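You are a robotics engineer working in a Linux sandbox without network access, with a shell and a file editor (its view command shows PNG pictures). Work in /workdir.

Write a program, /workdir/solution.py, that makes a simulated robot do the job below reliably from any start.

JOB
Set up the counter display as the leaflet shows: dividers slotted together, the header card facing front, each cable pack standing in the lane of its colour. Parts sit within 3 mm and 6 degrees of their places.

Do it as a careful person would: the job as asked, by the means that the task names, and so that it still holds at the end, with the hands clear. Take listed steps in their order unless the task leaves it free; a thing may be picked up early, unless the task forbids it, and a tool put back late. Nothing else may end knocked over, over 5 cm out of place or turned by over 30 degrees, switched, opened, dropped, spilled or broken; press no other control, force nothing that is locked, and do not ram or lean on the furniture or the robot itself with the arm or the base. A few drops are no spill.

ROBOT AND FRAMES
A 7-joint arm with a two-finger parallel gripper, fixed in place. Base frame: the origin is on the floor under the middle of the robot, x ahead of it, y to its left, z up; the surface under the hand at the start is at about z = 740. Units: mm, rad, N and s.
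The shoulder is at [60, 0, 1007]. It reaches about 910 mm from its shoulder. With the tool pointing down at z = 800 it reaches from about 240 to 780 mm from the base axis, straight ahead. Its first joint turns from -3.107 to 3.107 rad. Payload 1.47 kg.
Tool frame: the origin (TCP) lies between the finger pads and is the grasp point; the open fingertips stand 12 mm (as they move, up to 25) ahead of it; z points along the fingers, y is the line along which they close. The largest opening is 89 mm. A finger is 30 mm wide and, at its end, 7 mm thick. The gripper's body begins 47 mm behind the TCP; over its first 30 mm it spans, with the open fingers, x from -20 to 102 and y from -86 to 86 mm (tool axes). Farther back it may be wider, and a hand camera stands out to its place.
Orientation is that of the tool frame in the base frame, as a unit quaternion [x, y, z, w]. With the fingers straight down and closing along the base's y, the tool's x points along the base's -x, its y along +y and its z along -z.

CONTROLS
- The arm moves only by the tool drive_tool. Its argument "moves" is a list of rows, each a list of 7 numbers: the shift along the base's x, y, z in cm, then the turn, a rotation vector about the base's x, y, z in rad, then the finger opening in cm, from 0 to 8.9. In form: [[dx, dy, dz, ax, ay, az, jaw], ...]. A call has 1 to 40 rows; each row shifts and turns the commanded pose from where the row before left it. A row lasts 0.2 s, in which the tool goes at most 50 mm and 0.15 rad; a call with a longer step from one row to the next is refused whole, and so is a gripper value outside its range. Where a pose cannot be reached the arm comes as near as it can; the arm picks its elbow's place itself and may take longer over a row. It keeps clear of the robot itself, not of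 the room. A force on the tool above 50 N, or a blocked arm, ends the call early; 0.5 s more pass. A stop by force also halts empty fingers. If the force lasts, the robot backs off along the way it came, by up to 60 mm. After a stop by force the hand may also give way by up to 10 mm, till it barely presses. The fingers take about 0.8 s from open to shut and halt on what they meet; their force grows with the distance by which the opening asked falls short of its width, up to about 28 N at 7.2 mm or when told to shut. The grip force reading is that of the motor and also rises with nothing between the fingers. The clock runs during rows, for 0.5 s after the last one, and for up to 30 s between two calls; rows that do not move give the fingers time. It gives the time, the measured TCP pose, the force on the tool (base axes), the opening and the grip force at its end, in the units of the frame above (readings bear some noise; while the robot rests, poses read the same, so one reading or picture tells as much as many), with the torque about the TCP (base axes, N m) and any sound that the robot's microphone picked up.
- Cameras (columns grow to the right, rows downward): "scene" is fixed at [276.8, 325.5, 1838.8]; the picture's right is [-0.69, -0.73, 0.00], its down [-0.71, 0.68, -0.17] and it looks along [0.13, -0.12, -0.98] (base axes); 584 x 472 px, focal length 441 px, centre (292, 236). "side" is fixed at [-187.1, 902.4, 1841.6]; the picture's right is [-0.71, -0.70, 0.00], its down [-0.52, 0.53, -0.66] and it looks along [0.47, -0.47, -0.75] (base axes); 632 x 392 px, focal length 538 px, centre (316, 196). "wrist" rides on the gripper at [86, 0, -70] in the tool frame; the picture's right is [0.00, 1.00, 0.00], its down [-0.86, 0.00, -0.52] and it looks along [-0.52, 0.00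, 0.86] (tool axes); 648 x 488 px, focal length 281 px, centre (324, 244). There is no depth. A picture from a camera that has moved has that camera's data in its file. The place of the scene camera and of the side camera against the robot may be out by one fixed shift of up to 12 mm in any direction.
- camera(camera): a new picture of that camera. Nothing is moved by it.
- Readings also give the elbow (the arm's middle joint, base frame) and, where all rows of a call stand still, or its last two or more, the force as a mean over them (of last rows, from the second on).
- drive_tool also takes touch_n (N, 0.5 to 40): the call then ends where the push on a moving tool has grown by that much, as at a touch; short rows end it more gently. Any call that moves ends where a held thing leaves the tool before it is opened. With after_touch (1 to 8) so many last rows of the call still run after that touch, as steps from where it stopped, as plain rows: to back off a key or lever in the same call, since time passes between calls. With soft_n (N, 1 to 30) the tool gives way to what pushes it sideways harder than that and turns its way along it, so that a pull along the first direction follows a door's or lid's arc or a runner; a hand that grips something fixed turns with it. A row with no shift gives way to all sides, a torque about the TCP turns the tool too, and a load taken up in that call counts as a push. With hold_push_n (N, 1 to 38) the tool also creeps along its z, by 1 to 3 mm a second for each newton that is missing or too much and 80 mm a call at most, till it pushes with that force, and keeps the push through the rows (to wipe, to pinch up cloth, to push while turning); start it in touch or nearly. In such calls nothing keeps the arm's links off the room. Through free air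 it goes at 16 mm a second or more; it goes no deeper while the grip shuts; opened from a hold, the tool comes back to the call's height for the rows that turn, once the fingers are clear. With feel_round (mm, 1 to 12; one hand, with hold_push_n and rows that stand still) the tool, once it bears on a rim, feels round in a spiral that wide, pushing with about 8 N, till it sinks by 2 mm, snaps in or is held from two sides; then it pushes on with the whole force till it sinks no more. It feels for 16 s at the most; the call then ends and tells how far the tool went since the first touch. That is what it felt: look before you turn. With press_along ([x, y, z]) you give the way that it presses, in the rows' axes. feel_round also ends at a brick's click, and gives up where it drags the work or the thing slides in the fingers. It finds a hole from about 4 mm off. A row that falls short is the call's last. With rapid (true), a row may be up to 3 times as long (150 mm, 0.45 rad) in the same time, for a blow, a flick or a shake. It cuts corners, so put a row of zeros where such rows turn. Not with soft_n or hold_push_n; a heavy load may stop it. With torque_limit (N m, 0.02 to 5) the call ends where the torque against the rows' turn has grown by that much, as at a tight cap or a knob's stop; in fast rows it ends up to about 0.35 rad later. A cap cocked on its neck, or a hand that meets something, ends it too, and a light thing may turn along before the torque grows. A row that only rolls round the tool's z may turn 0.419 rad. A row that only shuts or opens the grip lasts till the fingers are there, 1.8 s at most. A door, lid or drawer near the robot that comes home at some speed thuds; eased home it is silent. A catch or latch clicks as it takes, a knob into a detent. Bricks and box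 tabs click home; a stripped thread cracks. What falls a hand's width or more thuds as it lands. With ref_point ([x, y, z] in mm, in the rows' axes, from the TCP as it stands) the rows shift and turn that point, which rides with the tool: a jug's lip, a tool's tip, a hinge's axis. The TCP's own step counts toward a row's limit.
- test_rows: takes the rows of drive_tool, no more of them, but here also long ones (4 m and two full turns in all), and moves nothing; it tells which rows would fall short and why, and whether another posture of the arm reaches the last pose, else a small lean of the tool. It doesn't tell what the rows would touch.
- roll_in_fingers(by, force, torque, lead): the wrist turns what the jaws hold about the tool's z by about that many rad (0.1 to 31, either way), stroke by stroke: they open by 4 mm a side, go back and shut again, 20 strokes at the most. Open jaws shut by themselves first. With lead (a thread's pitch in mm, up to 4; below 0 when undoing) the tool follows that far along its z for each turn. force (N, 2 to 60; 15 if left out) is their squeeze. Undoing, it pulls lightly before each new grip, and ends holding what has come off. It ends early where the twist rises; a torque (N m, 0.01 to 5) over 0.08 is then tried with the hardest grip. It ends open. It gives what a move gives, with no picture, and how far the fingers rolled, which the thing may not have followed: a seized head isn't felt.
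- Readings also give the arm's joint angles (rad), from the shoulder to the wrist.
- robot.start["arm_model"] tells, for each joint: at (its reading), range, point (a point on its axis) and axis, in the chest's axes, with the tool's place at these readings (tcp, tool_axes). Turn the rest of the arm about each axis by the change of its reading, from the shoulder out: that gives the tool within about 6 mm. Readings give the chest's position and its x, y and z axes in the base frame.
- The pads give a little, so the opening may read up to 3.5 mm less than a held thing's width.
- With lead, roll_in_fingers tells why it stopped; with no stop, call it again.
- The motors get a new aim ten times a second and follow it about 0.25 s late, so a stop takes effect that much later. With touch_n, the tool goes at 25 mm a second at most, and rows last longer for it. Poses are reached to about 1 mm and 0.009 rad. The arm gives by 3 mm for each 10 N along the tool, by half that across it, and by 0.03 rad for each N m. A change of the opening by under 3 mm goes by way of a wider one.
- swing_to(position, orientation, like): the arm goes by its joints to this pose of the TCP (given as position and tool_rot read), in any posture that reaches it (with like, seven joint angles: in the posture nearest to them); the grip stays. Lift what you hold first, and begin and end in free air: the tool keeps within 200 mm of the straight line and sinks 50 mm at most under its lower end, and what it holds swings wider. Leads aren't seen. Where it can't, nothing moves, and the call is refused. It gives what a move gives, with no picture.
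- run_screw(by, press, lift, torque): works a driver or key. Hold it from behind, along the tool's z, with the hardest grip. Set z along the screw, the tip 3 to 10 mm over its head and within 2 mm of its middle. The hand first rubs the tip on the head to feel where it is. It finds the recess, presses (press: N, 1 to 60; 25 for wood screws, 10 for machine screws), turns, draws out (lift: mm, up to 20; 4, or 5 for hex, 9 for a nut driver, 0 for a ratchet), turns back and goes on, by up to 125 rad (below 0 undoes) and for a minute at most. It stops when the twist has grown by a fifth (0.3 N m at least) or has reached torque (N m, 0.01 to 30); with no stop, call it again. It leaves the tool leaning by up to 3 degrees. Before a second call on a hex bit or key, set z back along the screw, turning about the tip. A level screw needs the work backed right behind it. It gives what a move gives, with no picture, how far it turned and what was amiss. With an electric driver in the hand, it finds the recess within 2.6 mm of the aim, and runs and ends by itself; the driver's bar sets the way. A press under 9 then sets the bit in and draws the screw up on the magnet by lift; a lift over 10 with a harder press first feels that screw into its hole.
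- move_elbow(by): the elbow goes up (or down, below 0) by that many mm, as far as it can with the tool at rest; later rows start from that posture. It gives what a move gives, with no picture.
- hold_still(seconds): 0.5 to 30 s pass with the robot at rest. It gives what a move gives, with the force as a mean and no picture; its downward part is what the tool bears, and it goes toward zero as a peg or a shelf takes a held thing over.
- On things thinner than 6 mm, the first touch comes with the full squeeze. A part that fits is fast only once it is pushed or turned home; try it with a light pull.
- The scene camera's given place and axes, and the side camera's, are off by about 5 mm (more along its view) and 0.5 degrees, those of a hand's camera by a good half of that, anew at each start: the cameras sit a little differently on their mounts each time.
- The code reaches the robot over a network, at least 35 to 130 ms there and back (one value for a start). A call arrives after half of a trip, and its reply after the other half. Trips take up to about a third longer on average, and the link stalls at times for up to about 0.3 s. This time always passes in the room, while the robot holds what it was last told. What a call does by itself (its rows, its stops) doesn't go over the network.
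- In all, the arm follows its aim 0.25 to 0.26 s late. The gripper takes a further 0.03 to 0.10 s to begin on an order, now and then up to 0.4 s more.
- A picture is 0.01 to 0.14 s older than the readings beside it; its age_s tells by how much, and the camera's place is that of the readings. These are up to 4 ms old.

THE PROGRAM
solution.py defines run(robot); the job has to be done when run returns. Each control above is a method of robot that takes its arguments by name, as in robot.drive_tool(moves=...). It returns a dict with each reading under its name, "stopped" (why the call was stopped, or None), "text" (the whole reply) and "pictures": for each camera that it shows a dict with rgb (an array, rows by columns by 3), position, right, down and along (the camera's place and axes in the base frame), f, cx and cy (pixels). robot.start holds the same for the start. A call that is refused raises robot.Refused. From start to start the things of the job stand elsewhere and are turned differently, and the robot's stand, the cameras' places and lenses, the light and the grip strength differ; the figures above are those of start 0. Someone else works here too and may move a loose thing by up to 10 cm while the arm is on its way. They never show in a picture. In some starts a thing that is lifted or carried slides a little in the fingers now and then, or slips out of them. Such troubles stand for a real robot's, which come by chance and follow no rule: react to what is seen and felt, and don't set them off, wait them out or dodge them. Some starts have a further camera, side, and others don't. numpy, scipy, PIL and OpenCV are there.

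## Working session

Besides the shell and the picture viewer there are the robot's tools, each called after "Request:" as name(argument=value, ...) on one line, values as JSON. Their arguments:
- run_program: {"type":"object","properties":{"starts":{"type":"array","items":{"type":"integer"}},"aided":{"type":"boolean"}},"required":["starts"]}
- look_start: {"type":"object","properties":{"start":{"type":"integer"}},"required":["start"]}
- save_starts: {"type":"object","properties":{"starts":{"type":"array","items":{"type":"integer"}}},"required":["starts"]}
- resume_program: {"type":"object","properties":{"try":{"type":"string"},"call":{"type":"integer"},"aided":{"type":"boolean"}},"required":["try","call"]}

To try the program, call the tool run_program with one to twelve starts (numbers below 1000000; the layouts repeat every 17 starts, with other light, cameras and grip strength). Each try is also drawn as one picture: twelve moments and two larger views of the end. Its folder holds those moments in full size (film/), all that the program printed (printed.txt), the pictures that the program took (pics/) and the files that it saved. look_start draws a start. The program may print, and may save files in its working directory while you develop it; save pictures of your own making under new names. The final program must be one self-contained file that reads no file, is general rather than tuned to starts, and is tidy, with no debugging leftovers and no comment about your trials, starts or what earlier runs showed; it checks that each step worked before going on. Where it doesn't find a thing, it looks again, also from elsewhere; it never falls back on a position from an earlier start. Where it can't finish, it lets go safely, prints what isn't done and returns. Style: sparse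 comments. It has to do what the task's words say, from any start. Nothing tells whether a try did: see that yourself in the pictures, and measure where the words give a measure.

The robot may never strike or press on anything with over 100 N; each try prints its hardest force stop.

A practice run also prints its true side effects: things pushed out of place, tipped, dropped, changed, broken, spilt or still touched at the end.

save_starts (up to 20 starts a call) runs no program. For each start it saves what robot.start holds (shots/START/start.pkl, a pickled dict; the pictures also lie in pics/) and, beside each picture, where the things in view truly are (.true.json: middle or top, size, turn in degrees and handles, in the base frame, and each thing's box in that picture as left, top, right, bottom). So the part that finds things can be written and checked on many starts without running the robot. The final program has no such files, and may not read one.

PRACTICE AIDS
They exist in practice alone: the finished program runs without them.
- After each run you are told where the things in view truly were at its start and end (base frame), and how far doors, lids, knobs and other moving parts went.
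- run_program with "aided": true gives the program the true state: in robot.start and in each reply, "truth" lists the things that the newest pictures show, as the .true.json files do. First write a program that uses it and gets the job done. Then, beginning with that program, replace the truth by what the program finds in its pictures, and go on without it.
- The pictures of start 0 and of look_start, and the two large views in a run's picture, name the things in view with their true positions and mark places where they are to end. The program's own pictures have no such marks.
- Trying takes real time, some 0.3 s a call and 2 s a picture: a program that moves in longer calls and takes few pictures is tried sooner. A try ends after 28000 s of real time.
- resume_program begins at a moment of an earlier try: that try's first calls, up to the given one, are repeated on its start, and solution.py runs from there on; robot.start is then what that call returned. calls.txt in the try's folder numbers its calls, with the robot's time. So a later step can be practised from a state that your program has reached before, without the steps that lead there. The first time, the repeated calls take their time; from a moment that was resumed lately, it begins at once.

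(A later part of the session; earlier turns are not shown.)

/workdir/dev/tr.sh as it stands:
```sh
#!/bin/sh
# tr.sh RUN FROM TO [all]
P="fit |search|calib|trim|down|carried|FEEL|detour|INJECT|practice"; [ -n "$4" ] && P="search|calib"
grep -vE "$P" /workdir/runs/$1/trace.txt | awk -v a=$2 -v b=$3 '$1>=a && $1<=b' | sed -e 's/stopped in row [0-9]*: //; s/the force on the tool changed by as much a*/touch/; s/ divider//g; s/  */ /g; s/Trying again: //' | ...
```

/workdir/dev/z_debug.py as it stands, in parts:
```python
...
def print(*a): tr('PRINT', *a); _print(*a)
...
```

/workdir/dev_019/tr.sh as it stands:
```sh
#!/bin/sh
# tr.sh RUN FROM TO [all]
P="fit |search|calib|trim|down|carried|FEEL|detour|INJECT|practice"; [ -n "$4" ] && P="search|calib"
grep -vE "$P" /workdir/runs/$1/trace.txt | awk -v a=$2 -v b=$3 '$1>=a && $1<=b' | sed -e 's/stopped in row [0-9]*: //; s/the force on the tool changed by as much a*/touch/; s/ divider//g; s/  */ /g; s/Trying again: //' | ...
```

Request:
run_program(starts=[152,153,154,155,156,157,158,159,160,161,162,163])

```text
start 152: the program ran to its end; ended at 815 s after 491 calls; force stops 0; side effects: none; picture: runs/023_start152/film.png
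truly, at the start (base frame, mm): display stand middle [321.0, 513.0, 769.0], turned -56.0 degrees; long divider middle [127.0, 735.0, 770.0], turned -45.0 degrees; short divider middle [50.0, 742.0, 770.0], turned -45.0 degrees; short divider middle [134.0, 658.0, 770.0], turned -45.0 degrees; short divider middle [163.0, 771.0, 770.0], turned -45.0 degrees; header card middle [586.0, 374.0, 831.0], turned -45.0 degrees; red cable pack middle [541.0, 316.0, 791.0], turned -43.0 degrees; red cable pack middle [406.0, 254.0, 791.0], turned 162.0 degrees; yellow cable pack middle [279.0, 288.0, 791.0], turned -58.0 degrees; yellow cable pack middle [573.0, 176.0, 791.0], turned -49.0 degrees; blue cable pack middle [520.0, 108.0, 791.0], turned -34.0 degrees; blue cable pack middle [425.0, 359.0, 791.0], turned -158.0 degrees; orange cable pack middle [608.0, 264.0, 791.0], turned 89.0 degrees; orange cable pack middle [334.0, 212.0, 791.0], turned -51.0 degrees
truly, at the end (base frame, mm): display stand middle [324.0, 515.0, 769.0], turned -56.0 degrees; long divider middle [320.0, 513.0, 770.0], turned -56.0 degrees; short divider middle [320.0, 512.0, 770.0], turned -146.0 degrees; short divider middle [354.0, 463.0, 770.0], turned -146.0 degrees; short divider middle [287.0, 562.0, 770.0], turned -146.0 degrees; header card middle [360.0, 540.0, 831.0], turned -56.0 degrees; red cable pack middle [251.0, 574.0, 795.0], turned 125.0 degrees; red cable pack middle [287.0, 600.0, 795.0], turned 125.0 degrees; yellow cable pack middle [284.0, 526.0, 795.0], turned -55.0 degrees; yellow cable pack middle [320.0, 551.0, 795.0], turned -56.0 degrees; blue cable pack middle [319.0, 474.0, 795.0], turned -56.0 degrees; blue cable pack middle [356.0, 501.0, 795.0], turned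 127.0 degrees; orange cable pack middle [390.0, 451.0, 795.0], turned 124.0 degrees; orange cable pack middle [354.0, 426.0, 795.0], turned 125.0 degrees; leaflet middle [378.0, 735.0, 873.0], turned -46.0 degrees
The display is set up.

start 153: the program ran to its end; ended at 774 s after 474 calls; force stops 0; side effects: none; picture: runs/023_start153/film.png
truly, at the start (base frame, mm): display stand middle [491.0, 271.0, 769.0], turned -85.0 degrees; long divider middle [510.0, 580.0, 770.0], turned -90.0 degrees; short divider middle [460.0, 640.0, 770.0], turned -90.0 degrees; short divider middle [460.0, 520.0, 770.0], turned -90.0 degrees; short divider middle [560.0, 580.0, 770.0], turned -90.0 degrees; header card middle [579.0, 0.0, 831.0], turned -90.0 degrees; red cable pack middle [317.0, 21.0, 791.0], turned -164.0 degrees; red cable pack middle [353.0, -83.0, 791.0], turned -96.0 degrees; yellow cable pack middle [404.0, 91.0, 791.0], turned -85.0 degrees; yellow cable pack middle [511.0, -160.0, 791.0], turned -63.0 degrees; blue cable pack middle [429.0, -54.0, 791.0], turned -71.0 degrees; blue cable pack middle [330.0, 174.0, 791.0], turned -80.0 degrees; orange cable pack middle [511.0, 29.0, 791.0], turned -105.0 degrees; orange cable pack middle [283.0, 94.0, 791.0], turned -98.0 degrees
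truly, at the end (base frame, mm): display stand middle [495.0, 271.0, 769.0], turned -85.0 degrees; long divider middle [491.0, 271.0, 770.0], turned -85.0 degrees; short divider middle [492.0, 271.0, 770.0], turned -175.0 degrees; short divider middle [496.0, 211.0, 770.0], turned -175.0 degrees; short divider middle [486.0, 330.0, 770.0], turned -175.0 degrees; header card middle [539.0, 275.0, 831.0], turned -85.0 degrees; red cable pack middle [462.0, 358.0, 795.0], turned 96.0 degrees; red cable pack middle [505.0, 363.0, 795.0], turned 95.0 degrees; yellow cable pack middle [468.0, 298.0, 795.0], turned -85.0 degrees; yellow cable pack middle [511.0, 303.0, 795.0], turned -84.0 degrees; blue cable pack middle [517.0, 243.0, 795.0], turned -85.0 degrees; blue cable pack middle [473.0, 238.0, 795.0], turned 95.0 degrees; orange cable pack middle [523.0, 183.0, 795.0], turned -84.0 degrees; orange cable pack middle [478.0, 179.0, 795.0], turned 96.0 degrees
The display is set up.

start 154: the program ran to its end; ended at 786 s after 476 calls; force stops 0; side effects: none; picture: runs/023_start154/film.png
truly, at the start (base frame, mm): display stand middle [416.0, 181.0, 769.0], turned -112.0 degrees; long divider middle [510.0, 480.0, 770.0], turned -90.0 degrees; short divider middle [460.0, 540.0, 770.0], turned -90.0 degrees; short divider middle [460.0, 420.0, 770.0], turned -90.0 degrees; short divider middle [560.0, 480.0, 770.0], turned -90.0 degrees; header card middle [579.0, -100.0, 831.0], turned -90.0 degrees; red cable pack middle [499.0, -78.0, 791.0], turned -85.0 degrees; red cable pack middle [345.0, -191.0, 791.0], turned -87.0 degrees; yellow cable pack middle [384.0, -15.0, 791.0], turned -63.0 degrees; yellow cable pack middle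 [397.0, -254.0, 791.0], turned -93.0 degrees; blue cable pack middle [290.0, -105.0, 791.0], turned -98.0 degrees; blue cable pack middle [481.0, -2.0, 791.0], turned -75.0 degrees; orange cable pack middle [505.0, -146.0, 791.0], turned -130.0 degrees; orange cable pack middle [292.0, -34.0, 791.0], turned -95.0 degrees; leaflet middle [808.0, 385.0, 873.0], turned -73.0 degrees
truly, at the end (base frame, mm): display stand middle [419.0, 181.0, 769.0], turned -112.0 degrees; long divider middle [415.0, 183.0, 770.0], turned -112.0 degrees; short divider middle [392.0, 127.0, 770.0], turned 158.0 degrees; short divider middle [415.0, 182.0, 770.0], turned 158.0 degrees; short divider middle [438.0, 238.0, 770.0], turned 158.0 degrees; header card middle [459.0, 165.0, 831.0], turned -112.0 degrees; red cable pack middle [428.0, 273.0, 795.0], turned -112.0 degrees; red cable pack middle [470.0, 258.0, 795.0], turned -112.0 degrees; yellow cable pack middle [405.0, 218.0, 795.0], turned -112.0 degrees; yellow cable pack middle [447.0, 202.0, 795.0], turned -112.0 degrees; blue cable pack middle [384.0, 164.0, 795.0], turned 69.0 degrees; blue cable pack middle [424.0, 145.0, 795.0], turned -113.0 degrees; orange cable pack middle [402.0, 89.0, 795.0], turned -112.0 degrees; orange cable pack middle [361.0, 108.0, 795.0], turned 69.0 degrees
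The display is set up.

start 155: the program ran to its end; ended at 977 s after 608 calls; force stops 0; side effects: none; picture: runs/023_start155/film.png
truly, at the start (base frame, mm): display stand middle [444.0, 258.0, 769.0], turned -97.0 degrees; long divider middle [510.0, 530.0, 770.0], turned -90.0 degrees; short divider middle [460.0, 590.0, 770.0], turned -90.0 degrees; short divider middle [460.0, 470.0, 770.0], turned -90.0 degrees; short divider middle [560.0, 530.0, 770.0], turned -90.0 degrees; header card middle [579.0, -50.0, 831.0], turned -90.0 degrees; red cable pack middle [447.0, -12.0, 791.0], turned -97.0 degrees; red cable pack middle [364.0, -17.0, 791.0], turned -44.0 degrees; yellow cable pack middle [406.0, 59.0, 791.0], turned -79.0 degrees; yellow cable pack middle [467.0, -122.0, 791.0], turned -75.0 degrees; blue cable pack middle [307.0, -187.0, 791.0], turned -51.0 degrees; blue cable pack middle [483.0, 88.0, 791.0], turned -86.0 degrees; orange cable pack middle [505.0, -30.0, 791.0], turned -89.0 degrees; orange cable pack middle [294.0, -32.0, 791.0], turned -72.0 degrees
truly, at the end (base frame, mm): display stand middle [446.0, 258.0, 769.0], turned -97.0 degrees; long divider middle [442.0, 259.0, 770.0], turned -97.0 degrees; short divider middle [435.0, 199.0, 770.0], turned 173.0 degrees; short divider middle [442.0, 258.0, 770.0], turned 174.0 degrees; short divider middle [449.0, 318.0, 770.0], turned 173.0 degrees; header card middle [490.0, 252.0, 831.0], turned -97.0 degrees; red cable pack middle [430.0, 350.0, 795.0], turned 81.0 degrees; red cable pack middle [475.0, 345.0, 795.0], turned 82.0 degrees; yellow cable pack middle [426.0, 291.0, 795.0], turned 83.0 degrees; yellow cable pack middle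 [468.0, 286.0, 795.0], turned -98.0 degrees; blue cable pack middle [461.0, 225.0, 795.0], turned -97.0 degrees; blue cable pack middle [416.0, 232.0, 795.0], turned 83.0 degrees; orange cable pack middle [453.0, 166.0, 795.0], turned 82.0 degrees; orange cable pack middle [410.0, 172.0, 795.0], turned 81.0 degrees
Trying again: the part slipped out.
Trying again: the part slipped out.
The display is set up.

start 156: the program ran to its end; ended at 824 s after 502 calls; force stops 0; side effects: none; picture: runs/023_start156/film.png
truly, at the start (base frame, mm): display stand middle [220.0, 467.0, 769.0], turned -47.0 degrees; long divider middle [57.0, 735.0, 770.0], turned -45.0 degrees; short divider middle [-21.0, 742.0, 770.0], turned -45.0 degrees; short divider middle [64.0, 658.0, 770.0], turned -45.0 degrees; short divider middle [92.0, 771.0, 770.0], turned -45.0 degrees; header card middle [515.0, 374.0, 831.0], turned -45.0 degrees; red cable pack middle [389.0, 274.0, 791.0], turned -42.0 degrees; red cable pack middle [317.0, 184.0, 791.0], turned -54.0 degrees; yellow cable pack middle [224.0, 290.0, 791.0], turned -50.0 degrees; yellow cable pack middle [458.0, 121.0, 791.0], turned -47.0 degrees; blue cable pack middle [399.0, 67.0, 791.0], turned -27.0 degrees; blue cable pack middle [396.0, 401.0, 791.0], turned -56.0 degrees; orange cable pack middle [467.0, 255.0, 791.0], turned -58.0 degrees; orange cable pack middle [343.0, 235.0, 791.0], turned -56.0 degrees
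truly, at the end (base frame, mm): display stand middle [223.0, 469.0, 769.0], turned -47.0 degrees; long divider middle [220.0, 466.0, 770.0], turned -47.0 degrees; short divider middle [220.0, 466.0, 770.0], turned -137.0 degrees; short divider middle [261.0, 422.0, 770.0], turned -137.0 degrees; short divider middle [179.0, 510.0, 770.0], turned -137.0 degrees; header card middle [255.0, 499.0, 831.0], turned -47.0 degrees; red cable pack middle [143.0, 517.0, 795.0], turned 133.0 degrees; red cable pack middle [175.0, 547.0, 795.0], turned 134.0 degrees; yellow cable pack middle [184.0, 473.0, 795.0], turned -47.0 degrees; yellow cable pack middle [216.0, 503.0, 795.0], turned -47.0 degrees; blue cable pack middle [258.0, 459.0, 795.0], turned -47.0 degrees; blue cable pack middle [225.0, 429.0, 795.0], turned 134.0 degrees; orange cable pack middle [298.0, 415.0, 795.0], turned 132.0 degrees; orange cable pack middle [266.0, 385.0, 795.0], turned 133.0 degrees
The display is set up.

start 157: the program ran to its end; ended at 776 s after 474 calls; force stops 0; side effects: none; picture: runs/023_start157/film.png
truly, at the start (base frame, mm): display stand middle [308.0, 522.0, 769.0], turned -151.0 degrees; long divider middle [127.0, 735.0, 770.0], turned -45.0 degrees; short divider middle [50.0, 742.0, 770.0], turned -45.0 degrees; short divider middle [134.0, 658.0, 770.0], turned -45.0 degrees; short divider middle [163.0, 771.0, 770.0], turned -45.0 degrees; header card middle [586.0, 374.0, 831.0], turned -45.0 degrees; red cable pack middle [425.0, 342.0, 791.0], turned 52.0 degrees; red cable pack middle [431.0, 168.0, 791.0], turned -47.0 degrees; yellow cable pack middle [369.0, 294.0, 791.0], turned -4.0 degrees; yellow cable pack middle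 [581.0, 162.0, 791.0], turned -12.0 degrees; blue cable pack middle [489.0, 80.0, 791.0], turned 103.0 degrees; blue cable pack middle [454.0, 432.0, 791.0], turned 170.0 degrees; orange cable pack middle [550.0, 287.0, 791.0], turned -57.0 degrees; orange cable pack middle [301.0, 231.0, 791.0], turned -41.0 degrees
truly, at the end (base frame, mm): display stand middle [308.0, 521.0, 769.0], turned -151.0 degrees; long divider middle [306.0, 525.0, 770.0], turned -151.0 degrees; short divider middle [307.0, 524.0, 770.0], turned -62.0 degrees; short divider middle [253.0, 496.0, 770.0], turned -62.0 degrees; short divider middle [358.0, 554.0, 770.0], turned -61.0 degrees; header card middle [329.0, 481.0, 831.0], turned -151.0 degrees; red cable pack middle [397.0, 548.0, 795.0], turned 28.0 degrees; red cable pack middle [375.0, 587.0, 795.0], turned 29.0 degrees; yellow cable pack middle [322.0, 559.0, 795.0], turned -152.0 degrees; yellow cable pack middle [343.0, 519.0, 795.0], turned -152.0 degrees; blue cable pack middle [270.0, 528.0, 795.0], turned -151.0 degrees; blue cable pack middle [290.0, 491.0, 795.0], turned 29.0 degrees; orange cable pack middle [238.0, 463.0, 795.0], turned 29.0 degrees; orange cable pack middle [216.0, 501.0, 795.0], turned 28.0 degrees; leaflet middle [490.0, 823.0, 873.0], turned -54.0 degrees
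The display is set up.

start 158: the program ran to its end; ended at 789 s after 496 calls; force stops 0; side effects: none; picture: runs/023_start158/film.png
truly, at the start (base frame, mm): display stand middle [343.0, 486.0, 769.0], turned 58.0 degrees; long divider middle [127.0, 735.0, 770.0], turned -45.0 degrees; short divider middle [50.0, 742.0, 770.0], turned -45.0 degrees; short divider middle [134.0, 658.0, 770.0], turned -45.0 degrees; short divider middle [163.0, 771.0, 770.0], turned -45.0 degrees; header card middle [586.0, 374.0, 831.0], turned -45.0 degrees; red cable pack middle [471.0, 298.0, 791.0], turned -25.0 degrees; red cable pack middle [389.0, 196.0, 791.0], turned -29.0 degrees; yellow cable pack middle [370.0, 310.0, 791.0], turned -71.0 degrees; yellow cable pack middle [611.0, 204.0, 791.0], turned -61.0 degrees; blue cable pack middle [548.0, 142.0, 791.0], turned 153.0 degrees; blue cable pack middle [431.0, 401.0, 791.0], turned -66.0 degrees; orange cable pack middle [561.0, 286.0, 791.0], turned -19.0 degrees; orange cable pack middle [262.0, 281.0, 791.0], turned -46.0 degrees
truly, at the end (base frame, mm): display stand middle [341.0, 487.0, 769.0], turned 58.0 degrees; long divider middle [345.0, 485.0, 770.0], turned -122.0 degrees; short divider middle [345.0, 485.0, 770.0], turned -32.0 degrees; short divider middle [313.0, 433.0, 770.0], turned -32.0 degrees; short divider middle [376.0, 536.0, 770.0], turned -32.0 degrees; header card middle [304.0, 510.0, 831.0], turned 58.0 degrees; red cable pack middle [317.0, 397.0, 795.0], turned 58.0 degrees; red cable pack middle [281.0, 418.0, 795.0], turned 62.0 degrees; yellow cable pack middle [310.0, 471.0, 795.0], turned 58.0 degrees; yellow cable pack middle [349.0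, 449.0, 795.0], turned -122.0 degrees; blue cable pack middle [342.0, 524.0, 795.0], turned -122.0 degrees; blue cable pack middle [377.0, 498.0, 795.0], turned 61.0 degrees; orange cable pack middle [372.0, 573.0, 795.0], turned 58.0 degrees; orange cable pack middle [410.0, 551.0, 795.0], turned 58.0 degrees
The display is set up.

start 159: the program ran to its end; ended at 1968 s after 1066 calls; force stops 0; side effects: none; picture: runs/023_start159/film.png
truly, at the start (base frame, mm): display stand middle [314.0, 501.0, 769.0], turned -27.0 degrees; long divider middle [163.0, 771.0, 770.0], turned -45.0 degrees; short divider middle [85.0, 778.0, 770.0], turned -45.0 degrees; short divider middle [170.0, 693.0, 770.0], turned -45.0 degrees; short divider middle [198.0, 806.0, 770.0], turned -45.0 degrees; header card middle [622.0, 409.0, 831.0], turned -45.0 degrees; red cable pack middle [431.0, 346.0, 791.0], turned -55.0 degrees; red cable pack middle [510.0, 278.0, 791.0], turned -29.0 degrees; yellow cable pack middle [293.0, 339.0, 791.0], turned -39.0 degrees; yellow cable pack middle [583.0, 239.0, 791.0], turned -38.0 degrees; blue cable pack middle [575.0, 148.0, 791.0], turned -133.0 degrees; blue cable pack middle [525.0, 415.0, 791.0], turned -72.0 degrees; orange cable pack middle [595.0, 308.0, 791.0], turned -40.0 degrees; orange cable pack middle [422.0, 251.0, 791.0], turned -26.0 degrees
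truly, at the end (base frame, mm): display stand middle [316.0, 502.0, 769.0], turned -27.0 degrees; long divider middle [314.0, 499.0, 770.0], turned -27.0 degrees; short divider middle [261.0, 526.0, 770.0], turned -118.0 degrees; short divider middle [314.0, 499.0, 770.0], turned -117.0 degrees; short divider middle [367.0, 471.0, 770.0], turned -118.0 degrees; header card middle [335.0, 542.0, 831.0], turned -27.0 degrees; red cable pack middle [224.0, 520.0, 795.0], turned 153.0 degrees; red cable pack middle [244.0, 561.0, 795.0], turned -28.0 degrees; yellow cable pack middle [278.0, 495.0, 795.0], turned 153.0 degrees; yellow cable pack middle [296.0, 532.0, 795.0], turned -23.0 degrees; blue cable pack middle [351.0, 504.0, 795.0], turned -27.0 degrees; blue cable pack middle [332.0, 467.0, 795.0], turned -27.0 degrees; orange cable pack middle [384.0, 439.0, 795.0], turned -27.0 degrees; orange cable pack middle [405.0, 477.0, 795.0], turned -27.0 degrees
Trying again: the part slipped out.
Trying again: the part slipped out.
Trying again: the part slipped out.
Trying again: the hand met something near the short divider.
Trying again: the part slipped out.
Trying again: the part slipped out.
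The display is set up.

start 160: the program ran to its end; ended at 795 s after 481 calls; force stops 0; side effects: none; picture: runs/023_start160/film.png
truly, at the start (base frame, mm): display stand middle [452.0, 158.0, 769.0], turned -65.0 degrees; long divider middle [510.0, 430.0, 770.0], turned -90.0 degrees; short divider middle [460.0, 490.0, 770.0], turned -90.0 degrees; short divider middle [460.0, 370.0, 770.0], turned -90.0 degrees; short divider middle [560.0, 430.0, 770.0], turned -90.0 degrees; header card middle [579.0, -150.0, 831.0], turned -90.0 degrees; red cable pack middle [520.0, -164.0, 791.0], turned -105.0 degrees; red cable pack middle [318.0, -162.0, 791.0], turned -97.0 degrees; yellow cable pack middle [379.0, -75.0, 791.0], turned -11.0 degrees; yellow cable pack middle [530.0, -304.0, 791.0], turned -76.0 degrees; blue cable pack middle [304.0, -289.0, 791.0], turned 36.0 degrees; blue cable pack middle [516.0, -67.0, 791.0], turned -80.0 degrees; orange cable pack middle [430.0, -197.0, 791.0], turned -39.0 degrees; orange cable pack middle [289.0, -80.0, 791.0], turned -85.0 degrees
truly, at the end (base frame, mm): display stand middle [453.0, 158.0, 769.0], turned -64.0 degrees; long divider middle [449.0, 157.0, 770.0], turned 116.0 degrees; short divider middle [449.0, 157.0, 770.0], turned -154.0 degrees; short divider middle [423.0, 211.0, 770.0], turned -154.0 degrees; short divider middle [475.0, 103.0, 770.0], turned -154.0 degrees; header card middle [492.0, 178.0, 831.0], turned -64.0 degrees; red cable pack middle [431.0, 247.0, 795.0], turned 115.0 degrees; red cable pack middle [390.0, 228.0, 795.0], turned 116.0 degrees; yellow cable pack middle [457.0, 194.0, 795.0], turned 116.0 degrees; yellow cable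 pack middle [416.0, 175.0, 795.0], turned -65.0 degrees; blue cable pack middle [444.0, 121.0, 795.0], turned 116.0 degrees; blue cable pack middle [483.0, 141.0, 795.0], turned -64.0 degrees; orange cable pack middle [509.0, 85.0, 795.0], turned -64.0 degrees; orange cable pack middle [468.0, 67.0, 795.0], turned 116.0 degrees; leaflet middle [799.0, 280.0, 873.0], turned -76.0 degrees
The display is set up.

start 161: the program ran to its end; ended at 852 s after 539 calls; force stops 0; side effects: none; picture: runs/023_start161/film.png
truly, at the start (base frame, mm): display stand middle [412.0, 135.0, 769.0], turned 168.0 degrees; long divider middle [510.0, 430.0, 770.0], turned -90.0 degrees; short divider middle [460.0, 490.0, 770.0], turned -90.0 degrees; short divider middle [460.0, 370.0, 770.0], turned -90.0 degrees; short divider middle [560.0, 430.0, 770.0], turned -90.0 degrees; header card middle [579.0, -150.0, 831.0], turned -90.0 degrees; red cable pack middle [394.0, -106.0, 791.0], turned -64.0 degrees; red cable pack middle [334.0, -184.0, 791.0], turned -118.0 degrees; yellow cable pack middle [325.0, 14.0, 791.0], turned -71.0 degrees; yellow cable pack middle [452.0, -226.0, 791.0], turned -58.0 degrees; blue cable pack middle [396.0, -311.0, 791.0], turned 76.0 degrees; blue cable pack middle [432.0, -31.0, 791.0], turned -128.0 degrees; orange cable pack middle [506.0, -105.0, 791.0], turned -85.0 degrees; orange cable pack middle [298.0, -52.0, 791.0], turned 171.0 degrees; leaflet middle [766.0, 279.0, 873.0], turned -92.0 degrees
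truly, at the end (base frame, mm): display stand middle [412.0, 134.0, 769.0], turned 168.0 degrees; long divider middle [413.0, 138.0, 770.0], turned 168.0 degrees; short divider middle [355.0, 151.0, 770.0], turned -102.0 degrees; short divider middle [413.0, 138.0, 770.0], turned -102.0 degrees; short divider middle [472.0, 126.0, 770.0], turned -102.0 degrees; header card middle [404.0, 91.0, 831.0], turned 168.0 degrees; red cable pack middle [498.0, 97.0, 795.0], turned 168.0 degrees; red cable pack middle [505.0, 141.0, 795.0], turned 168.0 degrees; yellow cable pack middle [446.0, 153.0, 795.0], turned -12.0 degrees; yellow cable pack middle [438.0, 110.0, 795.0], turned 168.0 degrees; blue cable pack middle [390.0, 164.0, 795.0], turned -12.0 degrees; blue cable pack middle [379.0, 122.0, 795.0], turned 169.0 degrees; orange cable pack middle [320.0, 136.0, 795.0], turned 168.0 degrees; orange cable pack middle [328.0, 178.0, 795.0], turned -12.0 degrees; leaflet middle [766.0, 279.0, 873.0], turned -92.0 degrees
Trying again: the part slipped out.
The display is set up.

start 162: the program ran to its end; ended at 837 s after 529 calls; force stops 0; side effects: none; picture: runs/023_start162/film.png
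truly, at the start (base frame, mm): display stand middle [503.0, 93.0, 769.0], turned -46.0 degrees; long divider middle [510.0, 380.0, 770.0], turned -90.0 degrees; short divider middle [460.0, 440.0, 770.0], turned -90.0 degrees; short divider middle [460.0, 320.0, 770.0], turned -90.0 degrees; short divider middle [560.0, 380.0, 770.0], turned -90.0 degrees; header card middle [579.0, -200.0, 831.0], turned -90.0 degrees; red cable pack middle [485.0, -165.0, 791.0], turned 7.0 degrees; red cable pack middle [380.0, -159.0, 791.0], turned -80.0 degrees; yellow cable pack middle [418.0, -79.0, 791.0], turned -57.0 degrees; yellow cable pack middle [526.0, -345.0, 791.0], turned -77.0 degrees; blue cable pack middle [282.0, -230.0, 791.0], turned 100.0 degrees; blue cable pack middle [519.0, -79.0, 791.0], turned 125.0 degrees; orange cable pack middle [515.0, -263.0, 791.0], turned -91.0 degrees; orange cable pack middle [304.0, -108.0, 791.0], turned -70.0 degrees
truly, at the end (base frame, mm): display stand middle [509.0, 93.0, 769.0], turned -47.0 degrees; long divider middle [506.0, 90.0, 770.0], turned 133.0 degrees; short divider middle [547.0, 46.0, 770.0], turned -137.0 degrees; short divider middle [506.0, 90.0, 770.0], turned -137.0 degrees; short divider middle [465.0, 134.0, 770.0], turned -137.0 degrees; header card middle [540.0, 122.0, 831.0], turned -47.0 degrees; red cable pack middle [461.0, 172.0, 795.0], turned 133.0 degrees; red cable pack middle [430.0, 142.0, 795.0], turned -47.0 degrees; yellow cable pack middle [470.0, 98.0, 795.0], turned -47.0 degrees; yellow cable pack middle [502.0, 128.0, 795.0], turned -47.0 degrees; blue cable pack middle [545.0, 83.0, 795.0], turned 133.0 degrees; blue cable pack middle [511.0, 53.0, 795.0], turned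 133.0 degrees; orange cable pack middle [585.0, 39.0, 795.0], turned -47.0 degrees; orange cable pack middle [552.0, 10.0, 795.0], turned 133.0 degrees; leaflet middle [811.0, 217.0, 873.0], turned -71.0 degrees
The display is set up.

start 163: the program ran to its end; ended at 879 s after 557 calls; force stops 0; side effects: none; picture: runs/023_start163/film.png
truly, at the start (base frame, mm): display stand middle [310.0, 370.0, 769.0], turned -145.0 degrees; long divider middle [127.0, 665.0, 770.0], turned -45.0 degrees; short divider middle [50.0, 672.0, 770.0], turned -45.0 degrees; short divider middle [134.0, 587.0, 770.0], turned -45.0 degrees; short divider middle [163.0, 700.0, 770.0], turned -45.0 degrees; header card middle [586.0, 303.0, 831.0], turned -45.0 degrees; red cable pack middle [500.0, 279.0, 791.0], turned -43.0 degrees; red cable pack middle [420.0, 73.0, 791.0], turned -73.0 degrees; yellow cable pack middle [355.0, 227.0, 791.0], turned -74.0 degrees; yellow cable pack middle [575.0, 111.0, 791.0], turned -54.0 degrees; blue cable pack middle [542.0, 31.0, 791.0], turned -139.0 degrees; blue cable pack middle [410.0, 284.0, 791.0], turned -28.0 degrees; orange cable pack middle [550.0, 196.0, 791.0], turned -96.0 degrees; orange cable pack middle [437.0, 191.0, 791.0], turned -38.0 degrees
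truly, at the end (base frame, mm): display stand middle [312.0, 369.0, 769.0], turned -145.0 degrees; long divider middle [310.0, 372.0, 770.0], turned -145.0 degrees; short divider middle [260.0, 338.0, 770.0], turned -55.0 degrees; short divider middle [358.0, 406.0, 770.0], turned -55.0 degrees; short divider middle [309.0, 372.0, 770.0], turned -54.0 degrees; header card middle [337.0, 332.0, 831.0], turned -145.0 degrees; red cable pack middle [396.0, 407.0, 795.0], turned -145.0 degrees; red cable pack middle [370.0, 442.0, 795.0], turned 35.0 degrees; yellow cable pack middle [321.0, 407.0, 795.0], turned -146.0 degrees; yellow cable pack middle [347.0, 370.0, 795.0], turned -145.0 degrees; blue cable pack middle [299.0, 338.0, 795.0], turned -145.0 degrees; blue cable pack middle [272.0, 372.0, 795.0], turned -145.0 degrees; orange cable pack middle [248.0, 302.0, 795.0], turned -145.0 degrees; orange cable pack middle [222.0, 338.0, 795.0], turned -145.0 degrees; leaflet middle [411.0, 706.0, 873.0], turned -57.0 degrees
The display is set up.
```

```bash
cd /workdir && cp -r dev dev_023 && cp solution.py dev_023/solution_023.txt && ls runs/023_start152 runs/023_start152/film && cat runs/023_start152/printed.txt | head && cat dev/score.py && ls start0/pics shots | head -30
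```

```text
runs/023_start152:
calls.txt
film
film.png
pics
printed.txt
solution.py

runs/023_start152/film:
00_0s.png
01_38s.png
02_61s.png
03_112s.png
04_141s.png
05_199s.png
06_249s.png
07_345s.png
08_431s.png
09_595s.png
10_698s.png
11_815s.png
The display is set up.
exec(open('/workdir/dev/replay.py').read())
def truth_rel(truth):
    st=[t for t in truth if t['name']=='display stand'][0]; S=upright(*st['centre'][:2],TABLE,rad(st['yaw'])); out=[]
    for t in truth:
        if t['name'] in KINDS and t is not st:
            p=apply(inv(S),t['centre'])
            if abs(p[0])<130 and abs(p[1])<60:
                k=KINDS[t['name']][0]
                goal={LONG:(0,MIDLINE,30),SHORT:(round(p[0]/60)*60,MIDLINE,30),CARD:(0,CARD_SLOT,91.5),PACK:(round((p[0]-30)/60)*60+30,ROWS[int(p[1]<-4)],55)}[k]
                out.append((t['name'][:6],goal,p-goal,np.degrees(wrap(rad(t['yaw']-st['yaw']),np.pi/2)),t['tilt']))
    return out
if __name__=='__main__':
  for d in sys.argv[1:]:
    SN=replay(d); print(d)
    for n,g,e,y,t in truth_rel(SN[max(SN)]['truth']): print(' ',n,g[:2],e.round(1),round(y,1),t)
shots:
0
1
10
11
12
13
14
15
16
2
3
4
5
6
7
8
9

start0/pics:
000_scene.json
000_scene.png
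000_side.json
000_side.png
000_wrist.json
000_wrist.png
```

View /workdir/runs/023_start159/film.png

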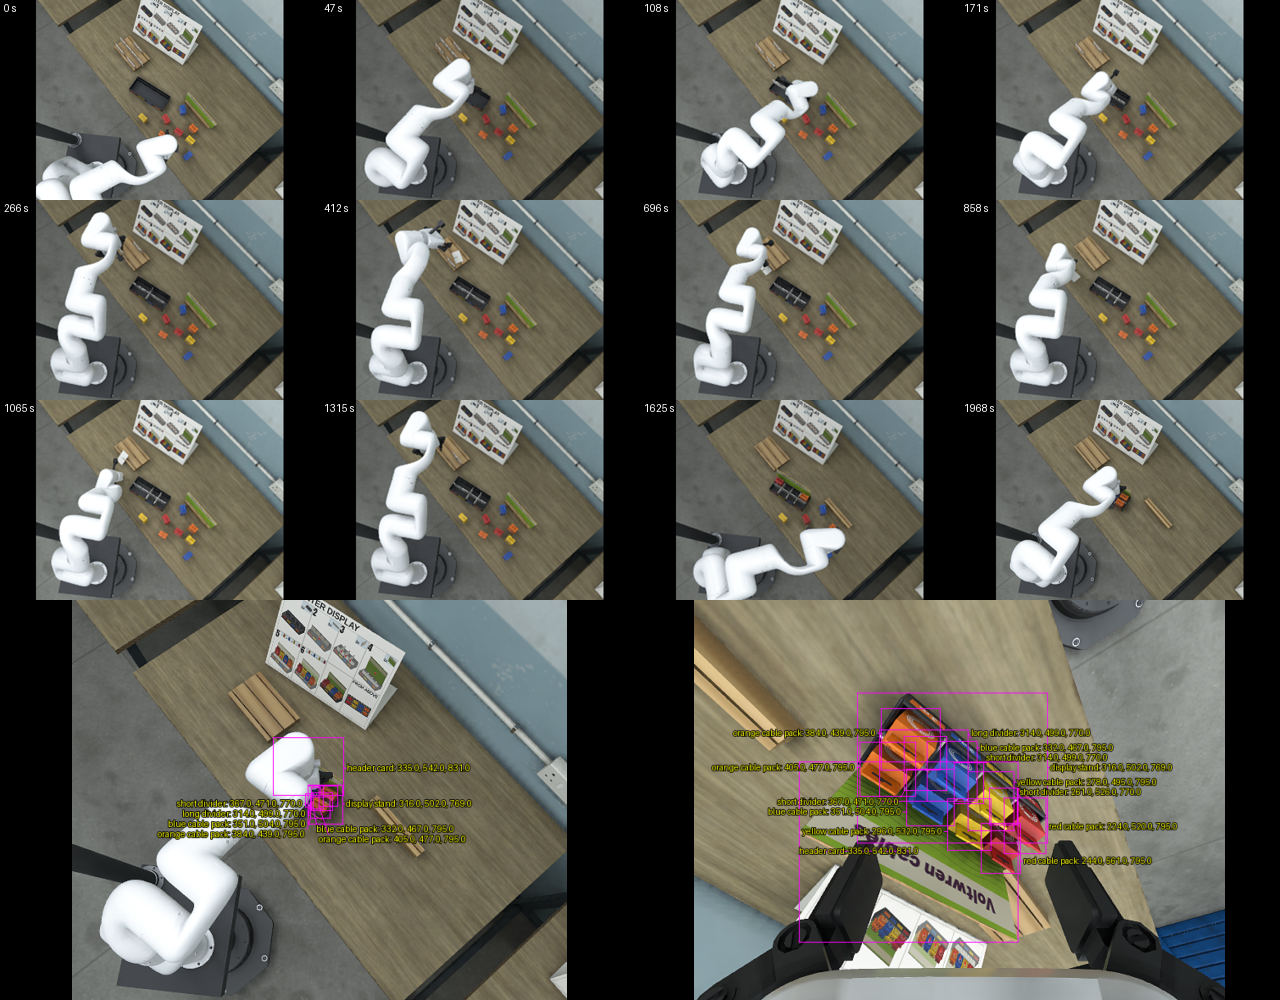

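```bash
cd /workdir && cat > dev/endscore.py <<'EOF'
"""stdin lines: start | stand x y yaw | long | 3 shorts | card | 8 packs (r r y y b b o o), each x y yaw"""
import sys, numpy as np
for line in sys.stdin:
    v = line.split()
    if not v: continue
    a = np.array(v[1:], float).reshape(-1, 3); st = a[0]
    def rel(x, y, yaw):
        c, s = np.cos(np.radians(yaw)), np.sin(np.radians(yaw)); p = (a[1:, :2] - (x, y)) @ np.array([[c, -s], [s, c]])
        g = np.array([(0, -4)] + [(round(q[0] / 60) * 60, -4) for q in p[1:4]] + [(0, 44.5)] + [(-90 + 60 * (k // 2), 18 if q[1] > -4 else -26) for k, q in enumerate(p[5:])])
        return p - g, g
    # the stand's rounded pose, refined within its rounding by the dividers and card
    c = [(st + (dx, dy, dw)) for dx in np.linspace(-.5, .5, 5) for dy in np.linspace(-.5, .5, 5) for dw in np.linspace(-.5, .5, 11)]
    w = np.array([np.exp(-(rel(*q)[0][:5] ** 2).sum() / 2 / .5 ** 2 - (rel(*q)[0][5:] ** 2).sum() / 2 / 1.5 ** 2) for q in c]); q = (np.array(c) * w[:, None]).sum(0) / w.sum()
    e, g = rel(*q); d = np.linalg.norm(e, axis=1); raw = np.linalg.norm(rel(*st)[0], axis=1)
    yaw = (a[1:, 2] - q[2] + 45) % 90 - 45; card = (a[5, 2] - st[2] + 180) % 360 - 180
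    print(v[0], 'plates %.1f' % d[:5].max(), 'packs', d[5:].round(1), 'raw max %.1f' % raw.max(), 'yaw %.1f' % abs(yaw).max(), 'card', card, 'distinct', len({tuple(x) for x in g[1:]}) == 12)
EOF
cat > /tmp/e023.txt <<'EOF'
152 324 515 -56 320 513 -56 320 512 -146 354 463 -146 287 562 -146 360 540 -56 251 574 125 287 600 125 284 526 -55 320 551 -56 319 474 -56 356 501 127 390 451 124 354 426 125
153 495 271 -85 491 271 -85 492 271 -175 496 211 -175 486 330 -175 539 275 -85 462 358 96 505 363 95 468 298 -85 511 303 -84 517 243 -85 473 238 95 523 183 -84 478 179 96
154 419 181 -112 415 183 -112 392 127 158 415 182 158 438 238 158 459 165 -112 428 273 -112 470 258 -112 405 218 -112 447 202 -112 384 164 69 424 145 -113 402 89 -112 361 108 69
155 446 258 -97 442 259 -97 435 199 173 442 258 174 449 318 173 490 252 -97 430 350 81 475 345 82 426 291 83 468 286 -98 461 225 -97 416 232 83 453 166 82 410 172 81
156 223 469 -47 220 466 -47 220 466 -137 261 422 -137 179 510 -137 255 499 -47 143 517 133 175 547 134 184 473 -47 216 503 -47 258 459 -47 225 429 134 298 415 132 266 385 133
157 308 521 -151 306 525 -151 307 524 -62 253 496 -62 358 554 -61 329 481 -151 397 548 28 375 587 29 322 559 -152 343 519 -152 270 528 -151 290 491 29 238 463 29 216 501 28
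158 341 487 58 345 485 -122 345 485 -32 313 433 -32 376 536 -32 304 510 58 317 397 58 281 418 62 310 471 58 349 449 -122 342 524 -122 377 498 61 372 573 58 410 551 58
159 316 502 -27 314 499 -27 261 526 -118 314 499 -117 367 471 -118 335 542 -27 224 520 153 244 561 -28 278 495 153 296 532 -23 351 504 -27 332 467 -27 384 439 -27 405 477 -27
160 453 158 -64 449 157 116 449 157 -154 423 211 -154 475 103 -154 492 178 -64 431 247 115 390 228 116 457 194 116 416 175 -65 444 121 116 483 141 -64 509 85 -64 468 67 116
161 412 134 168 413 138 168 355 151 -102 413 138 -102 472 126 -102 404 91 168 498 97 168 505 141 168 446 153 -12 438 110 168 390 164 -12 379 122 169 320 136 168 328 178 -12
162 509 93 -47 506 90 133 547 46 -137 506 90 -137 465 134 -137 540 122 -47 461 172 133 430 142 -47 470 98 -47 502 128 -47 545 83 133 511 53 133 585 39 -47 552 10 133
163 312 369 -145 310 372 -145 260 338 -55 358 406 -55 309 372 -54 337 332 -145 396 407 -145 370 442 35 321 407 -146 347 370 -145 299 338 -145 272 372 -145 248 302 -145 222 338 -145
EOF
python dev/endscore.py < /tmp/e023.txt
```

```text
152 plates 0.7 packs [0.7 1.  1.6 2.  1.4 1.  0.9 1.2] raw max 2.4 yaw 2.7 card 0.0 distinct True
153 plates 0.8 packs [0.7 0.7 1.5 0.6 1.2 1.3 1.9 0.7] raw max 2.2 yaw 0.9 card 0.0 distinct True
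154 plates 1.1 packs [1.3 0.8 1.1 0.4 1.2 1.5 2.1 0.6] raw max 1.8 yaw 1.2 card 0.0 distinct True
155 plates 0.6 packs [1.1 0.3 2.2 0.7 1.2 0.9 0.4 0.7] raw max 2.2 yaw 2.1 card 0.0 distinct True
156 plates 0.5 packs [0.5 0.4 0.5 0.4 1.4 0.6 0.5 0.7] raw max 1.4 yaw 1.0 card 0.0 distinct True
157 plates 1.1 packs [1.5 0.6 0.8 0.6 1.6 0.3 1.1 0.7] raw max 1.8 yaw 0.7 card 0.0 distinct True
158 plates 0.8 packs [0.8 2.7 0.4 1.8 2.2 2.4 1.2 1.3] raw max 3.7 yaw 3.6 card 0.0 distinct True
159 plates 1.0 packs [0.3 1.6 2.3 1.2 0.8 2.  0.8 1.1] raw max 2.6 yaw 4.1 card 0.0 distinct True
160 plates 0.7 packs [1.4 0.1 1.4 0.9 1.9 2.  1.  1. ] raw max 2.2 yaw 0.9 card 0.0 distinct True
161 plates 0.8 packs [1.7 0.9 1.2 0.5 2.5 0.9 1.  1.7] raw max 2.6 yaw 0.9 card 0.0 distinct True
162 plates 1.7 packs [1.3 2.  1.3 1.2 2.5 0.7 1.6 1.2] raw max 2.4 yaw 0.0 card 0.0 distinct True
163 plates 0.7 packs [1.5 0.7 0.4 1.2 2.1 0.9 0.4 1.1] raw max 1.6 yaw 1.1 card 0.0 distinct True
```

```bash
cd /workdir && ls -la runs/*/rec.pkl | awk '{print $5,$9}'; cat dev/packs.py dev/packs2.py; sh dev/tr.sh 022_start141 200 262 all; nproc; free -g; df -h /workdir | tail -1
```

```text
14024999 runs/012_start23/rec.pkl
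18794949 runs/012_start28/rec.pkl
18791091 runs/012_start37/rec.pkl
36487643 runs/012_start43/rec.pkl
34569079 runs/012_start44/rec.pkl
18795408 runs/012_start46/rec.pkl
36513931 runs/012_start49/rec.pkl
13070853 runs/013_start23/rec.pkl
38134624 runs/013_start37/rec.pkl
27417248 runs/014_start23/rec.pkl
32372806 runs/016_start73/rec.pkl
36230257 runs/016_start74/rec.pkl
exec(open('/workdir/dev/score.py').read().split("if __name__")[0])
import re
rows=[]
for d in sys.argv[1:]:
    d=os.path.basename(d)
    try: SN=replay(d)
    except Exception as e: continue
    t=SN[max(SN)].get('truth')
    if not t or not any(q['name']=='display stand' for q in t): continue
    R=[r for r in truth_rel(t) if r[0][:3] in('red','yel','blu','ora') and r[4]<5]
    if len(R)<7: continue
    E=np.array([[*r[2][:2],r[3],r[1][1],r[1][0]] for r in R]); rows.append(E)
    print(d,'mean',E[:,:2].mean(0).round(1),'sd',E[:,:3].std(0).round(1),'max',np.hypot(*E[:,:2].T).max().round(1),np.abs(E[:,2]).max().round())
E=np.vstack(rows); print(len(E))
for y in ROWS: e=E[E[:,3]==y]; print(y,e[:,:3].mean(0).round(2),e[:,:3].std(0).round(2))
for x in LANES: e=E[E[:,4]==x]; print(x,e[:,:3].mean(0).round(2),e[:,:3].std(0).round(2))
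import sys,re,numpy as np
np.set_printoptions(precision=1,suppress=True,linewidth=200)
def vec(l): return np.array([float(x) for x in re.findall(r'\[([^\]]*)\]',l)[-1].split()])
R=[];C=[]
for d in sys.argv[1:]:
    try: L=open(d+'/trace.txt').read().split('\n')
    except: continue
    cur={};name=None
    for l in L:
        w=l.split(' ',1)[-1].strip()
        if w.startswith('PLAN'): name=w[5:].split('|')[0].strip(); cur[name]=dict(fits=[],plan=w)
        elif name and w.startswith('fit') and 'pack' in w and 'held' in cur[name] and 'seated' not in cur[name]: cur[name]['fits'].append(vec(w))
        elif name and w.startswith('held'): cur[name]['held']=1
        elif name and w.startswith('seated'): cur[name]['seated']=vec(w)
        elif w.startswith('INSPECT'):
            n=re.match(r'INSPECT (.*) (True|False)',w).group(1)
            if n in cur and 'seated' in cur[n] and 'done' not in cur[n]:
                c=cur[n]; c['done']=1
                if 'pack' in n and c['fits']: R.append((d[-8:],n,np.sum(c['fits'],0),c['seated'],vec(w),re.search(r'tilts (\d+) (\d+)',c['plan']).groups()))
                if 'card' in n: C.append((d[-8:],c['seated'],vec(w)))
if __name__=='__main__':
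    F,S,I=(np.array([r[k] for r in R]) for k in (2,3,4)); print(len(R))
    print('hold',F.mean(0).round(2),F.std(0).round(2)); print('seat',S.mean(0).round(2),S.std(0).round(2)); print('insp',I.mean(0).round(2),I.std(0).round(2)); print('diff',(I-S).mean(0).round(2),(I-S).std(0).round(2))
    np.set_printoptions(precision=2)
    print(np.corrcoef(np.hstack([(I-S)[:,[0,1,5]],S,F]).T)[:3,3:])
    np.set_printoptions(precision=1)
    for r in R:
        if np.hypot(*r[4][:2])>1.9 or abs(r[4][5])>3.5: print(r[0],r[1][:18],*r[2:])
    for c in C: print(*c)
    np.set_printoptions(precision=2)
    A=np.c_[F,S[:,[0,1,2,5]],np.ones(len(F))]
    for k in (0,1,5):
        x=np.linalg.lstsq(A,I[:,k],rcond=None)[0]; print(k,x,(I[:,k]-A@x).std())
    for c in ('red','yellow','blue','orange'):
        m=[r[1].startswith(c) for r in R]; print(c,F[m].mean(0),F[m].std(0),(I-S)[m].std(0))
201 down [-0.4 0.4 -0.4 0.1 -0.1 -0.1] [ 0.5 -0.1 -0.5] [ 0. -2. 2.]
202 seated [ 0.2 0.2 22.2 0.1 -0.1 -0.1] w 2.80
205 PLAN short at 0 mm | short [ 51. 744. 770.] tilts 20 20 w 3 to [346. 485. 770.] [0. 0. 1.]
208 fit short 0.96 [-0.4 2.2 -0.1 -0.6 0. 0.7]
211 trim [0.3 0.2 1.1 0.1 0. 0.2]
212 held 2.90 [ 0.6 0.5 -0.1 0.1 0. 0.2]
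217 carried 80
218 fit short 0.98 [ 0. -0.1 0. 0. 0. 0. ]
218 fit stand 0.86 [ 0.2 0.3 0. 0. 0. -0. ]
220 fit short 1.00 [ 0. -0. 0. 0. 0. 0.]
220 fit stand 0.82 [ 0.8 0.3 0. 0. 0. -0.2]
223 trim [ 0.3 -0.1 -1.1 0.3 0.5 -0. ]
239 down [-0.1 -0.1 -1. -0.2 0.3 -0.1] [-0.1 0.1 0.7] [-1. 3. 3.]
240 seated [ 0.2 -0. 22.3 -0.2 0.3 -0.1] w 2.90
243 PLAN short at 60 mm | short [164. 772. 770.] tilts 35 35 w 3 to [378. 537. 770.] [0. 0. 1.]
246 fit short 0.96 [ 0.6 1.8 -0.1 -0.8 0. 0.4]
249 trim [ 0.1 -0. 0.2 0.2 -0.1 0. ]
250 held 2.80 [ 0.3 0. 0.1 0.2 -0.1 0. ]
255 carried 80
256 fit short 0.55 [0. 0.1 0. 0. 0. 0. ]
256 fit stand 0.87 [ 0.2 -0.4 0. 0. 0. 0.1]
258 fit short 0.55 [-0. -0. 0. 0. 0. 0.]
258 fit stand 0.85 [0.3 0.4 0. 0. 0. 0.1]
258 trim [ 0.2 -0.1 -0.7 -0.1 -0.1 -0.2]
2
               total        used        free      shared  buff/cache   available
Mem:               3           0           3           0           0           3
Swap:              0           0           0
/dev/vda        252G  3.3G   78G   5% /
```

```bash
cd /workdir && cat > /tmp/q.py <<'EOF'
import pickle,numpy as np
st,LOG,SN=pickle.load(open('runs/016_start73/rec.pkl','rb'))
print(st['truth'][0] if st.get('truth') else None)
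for i,(n,k,r) in enumerate(LOG[100:135]):
    if isinstance(r,dict): print(i+100,n,list(r.get('pictures',{})),len(r.get('truth') or []),[ (q['centre'],q['yaw'],q['tilt']) for q in r.get('truth') or [] if q['name']=='long divider'])
EOF
python /tmp/q.py; sh dev/tr.sh 022_start141 320 400 all
```

```text
{'name': 'display stand', 'centre': [343.0, 486.0, 769.0], 'size': [248.0, 100.0, 58.0], 'yaw': 58.0, 'tilt': 0, 'foot_top_z': [740.0, 798.0]}
100 drive_tool [] 15 [([353.0, 501.0, 768.0], -114.0, 88)]
101 drive_tool [] 15 [([344.0, 501.0, 768.0], -118.0, 90)]
102 drive_tool [] 15 [([344.0, 501.0, 768.0], -118.0, 90)]
103 swing_to [] 15 [([344.0, 501.0, 768.0], -118.0, 90)]
104 drive_tool [] 15 [([344.0, 501.0, 768.0], -118.0, 90)]
105 camera ['wrist'] 15 [([344.0, 501.0, 768.0], -118.0, 90)]
106 drive_tool [] 15 [([344.0, 501.0, 768.0], -118.0, 90)]
107 swing_to [] 15 [([344.0, 501.0, 768.0], -118.0, 90)]
108 drive_tool [] 15 [([344.0, 501.0, 768.0], -118.0, 90)]
109 camera ['wrist'] 15 [([344.0, 501.0, 768.0], -118.0, 90)]
110 drive_tool [] 15 [([344.0, 501.0, 768.0], -118.0, 90)]
111 swing_to [] 14 [([344.0, 501.0, 768.0], -118.0, 90)]
112 drive_tool [] 15 [([344.0, 501.0, 768.0], -118.0, 90)]
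113 camera ['wrist'] 15 [([344.0, 501.0, 768.0], -118.0, 90)]
114 drive_tool [] 14 [([344.0, 501.0, 768.0], -118.0, 90)]
115 swing_to [] 14 [([344.0, 501.0, 768.0], -118.0, 90)]
116 drive_tool [] 14 [([344.0, 501.0, 768.0], -118.0, 90)]
117 camera ['wrist'] 14 [([344.0, 501.0, 768.0], -118.0, 90)]
320 down [-0.2 -0.2 0. -0.1 -0.2 -0.4] [0.8 0.4 0.2] [ 2. -4. 4.]
321 stop: touch [ 0.7 -0.6 -1.2] [305. 511.9 912.9]
321 seated [ 0.4 -0.2 0. -0. -0. -0.3] w 2.60
331 fit stand 0.77 [ 0.3 1. 0. 0. 0. -0.2]
331 fit header card 0.75 [-0.4 -0.9 0. 0.1 -0. -0.5]
331 INSPECT header card True [-0.4 -1.1 0. 0.1 -0. -0.5]
331 PLAN blue pack, back row | blue cable pack [548. 141. 791.] tilts 11 11 w 40 to [343. 525. 795.] [0. 0. 1.]
335 fit blue cable pack 1.00 [ 0.4 -0.2 0.6 0. 0. -0.7]
338 trim [-0.9 -0.3 0.3 -0. 0.1 -0.2]
339 held 38.90 [-0.9 -0.5 0.1 0.1 0.1 -0.2]
344 carried 130
345 fit blue cable pack 0.99 [ 0.6 -0.2 -0.8 0.5 -0.4 -0.3]
345 fit stand 0.89 [-0.1 0.6 0. 0. 0. -0.1]
347 fit blue cable pack 0.94 [ 0.8 -0. -0.9 0.7 -0.6 -0.1]
347 fit stand 0.81 [-0.3 -0.7 0. 0. 0. -0.1]
352 trim [ 0.7 -0.4 0.3 0. -0.1 0.1]
355 down [ 0.6 0.5 0.8 0. -0.1 0.1] [ 0.9 0.7 -1. ] [-5. 1. -6.]
356 stop: touch [0.5 0.2 0.4] [344.8 521.9 853.1]
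356 seated [ 1. -0.6 0.7 -0. -0. 0.1] w 38.90
359 PLAN red pack, back row | red cable pack [389. 196. 791.] tilts 11 11 w 40 to [279. 423. 795.] [0. 0. 1.]
362 fit red cable pack 0.99 [0.3 0.2 0.3 0. 0. 0.3]
365 trim [-0.9 -0.1 -0.3 0. -0. -0.1]
366 held 38.90 [-0.8 -0.1 -0.6 0. -0. -0.1]
371 carried 130
372 fit red cable pack 1.00 [ 0.3 -0.9 -2.2 1.8 -0.2 -0.3]
372 fit stand 0.85 [-0.1 0.1 0. 0. 0. 0.1]
374 fit red cable pack 1.00 [ 0.4 -0.8 -2. 1.8 -0.3 -0. ]
374 fit stand 0.81 [ 0.2 -0.1 0. 0. 0. -0. ]
374 trim [-0.2 -0.6 -0.4 0.1 -0.1 0.1]
376 down [ 0.1 0.2 -0.2 0.1 0.2 -0. ] [-0.4 -0.2 0.3] [1. 1. 1.]
377 stop: touch [-0.5 -0.2 -0.8] [282. 421.1 853.4]
377 seated [-0.2 -0.9 0.3 -0.1 0.1 0.1] w 38.90
380 PLAN orange pack, back row | orange cable pack [561. 284. 791.] tilts 11 11 w 40 to [374. 575. 795.] [0. 0. 1.]
383 fit orange cable pack 0.98 [ 0.7 -0.6 0.5 0. 0. -0.8]
386 trim [0.2 0.6 0.1 0.1 0.2 0.1]
387 held 39.20 [ 0.2 0.3 -0.4 0.1 0.2 0.2]
392 carried 80
393 fit orange cable pack 0.94 [ 0.2 -0.2 -1. 0.7 -0.1 0.1]
393 fit stand 0.87 [ 0. 0.5 0. 0. 0. -0.1]
395 fit orange cable pack 0.89 [ 0.1 0. -0.7 1. -0.1 -0. ]
395 fit stand 0.78 [-0. -0.3 0. 0. 0. 0.1]
396 trim [-0.1 0.5 0.6 -0. -0.1 0. ]
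399 down [ 0.2 1.3 -1.1 -0. -0.1 0. ] [-0.5 0.2 -0.6] [ 4. 0. -1.]
400 stop: touch [ 0.5 -0.5 0.9] [378.9 573.8 853.3]
400 seated [-1. -0.3 0.7 -0.1 -0. 0. ] w 39.20
```

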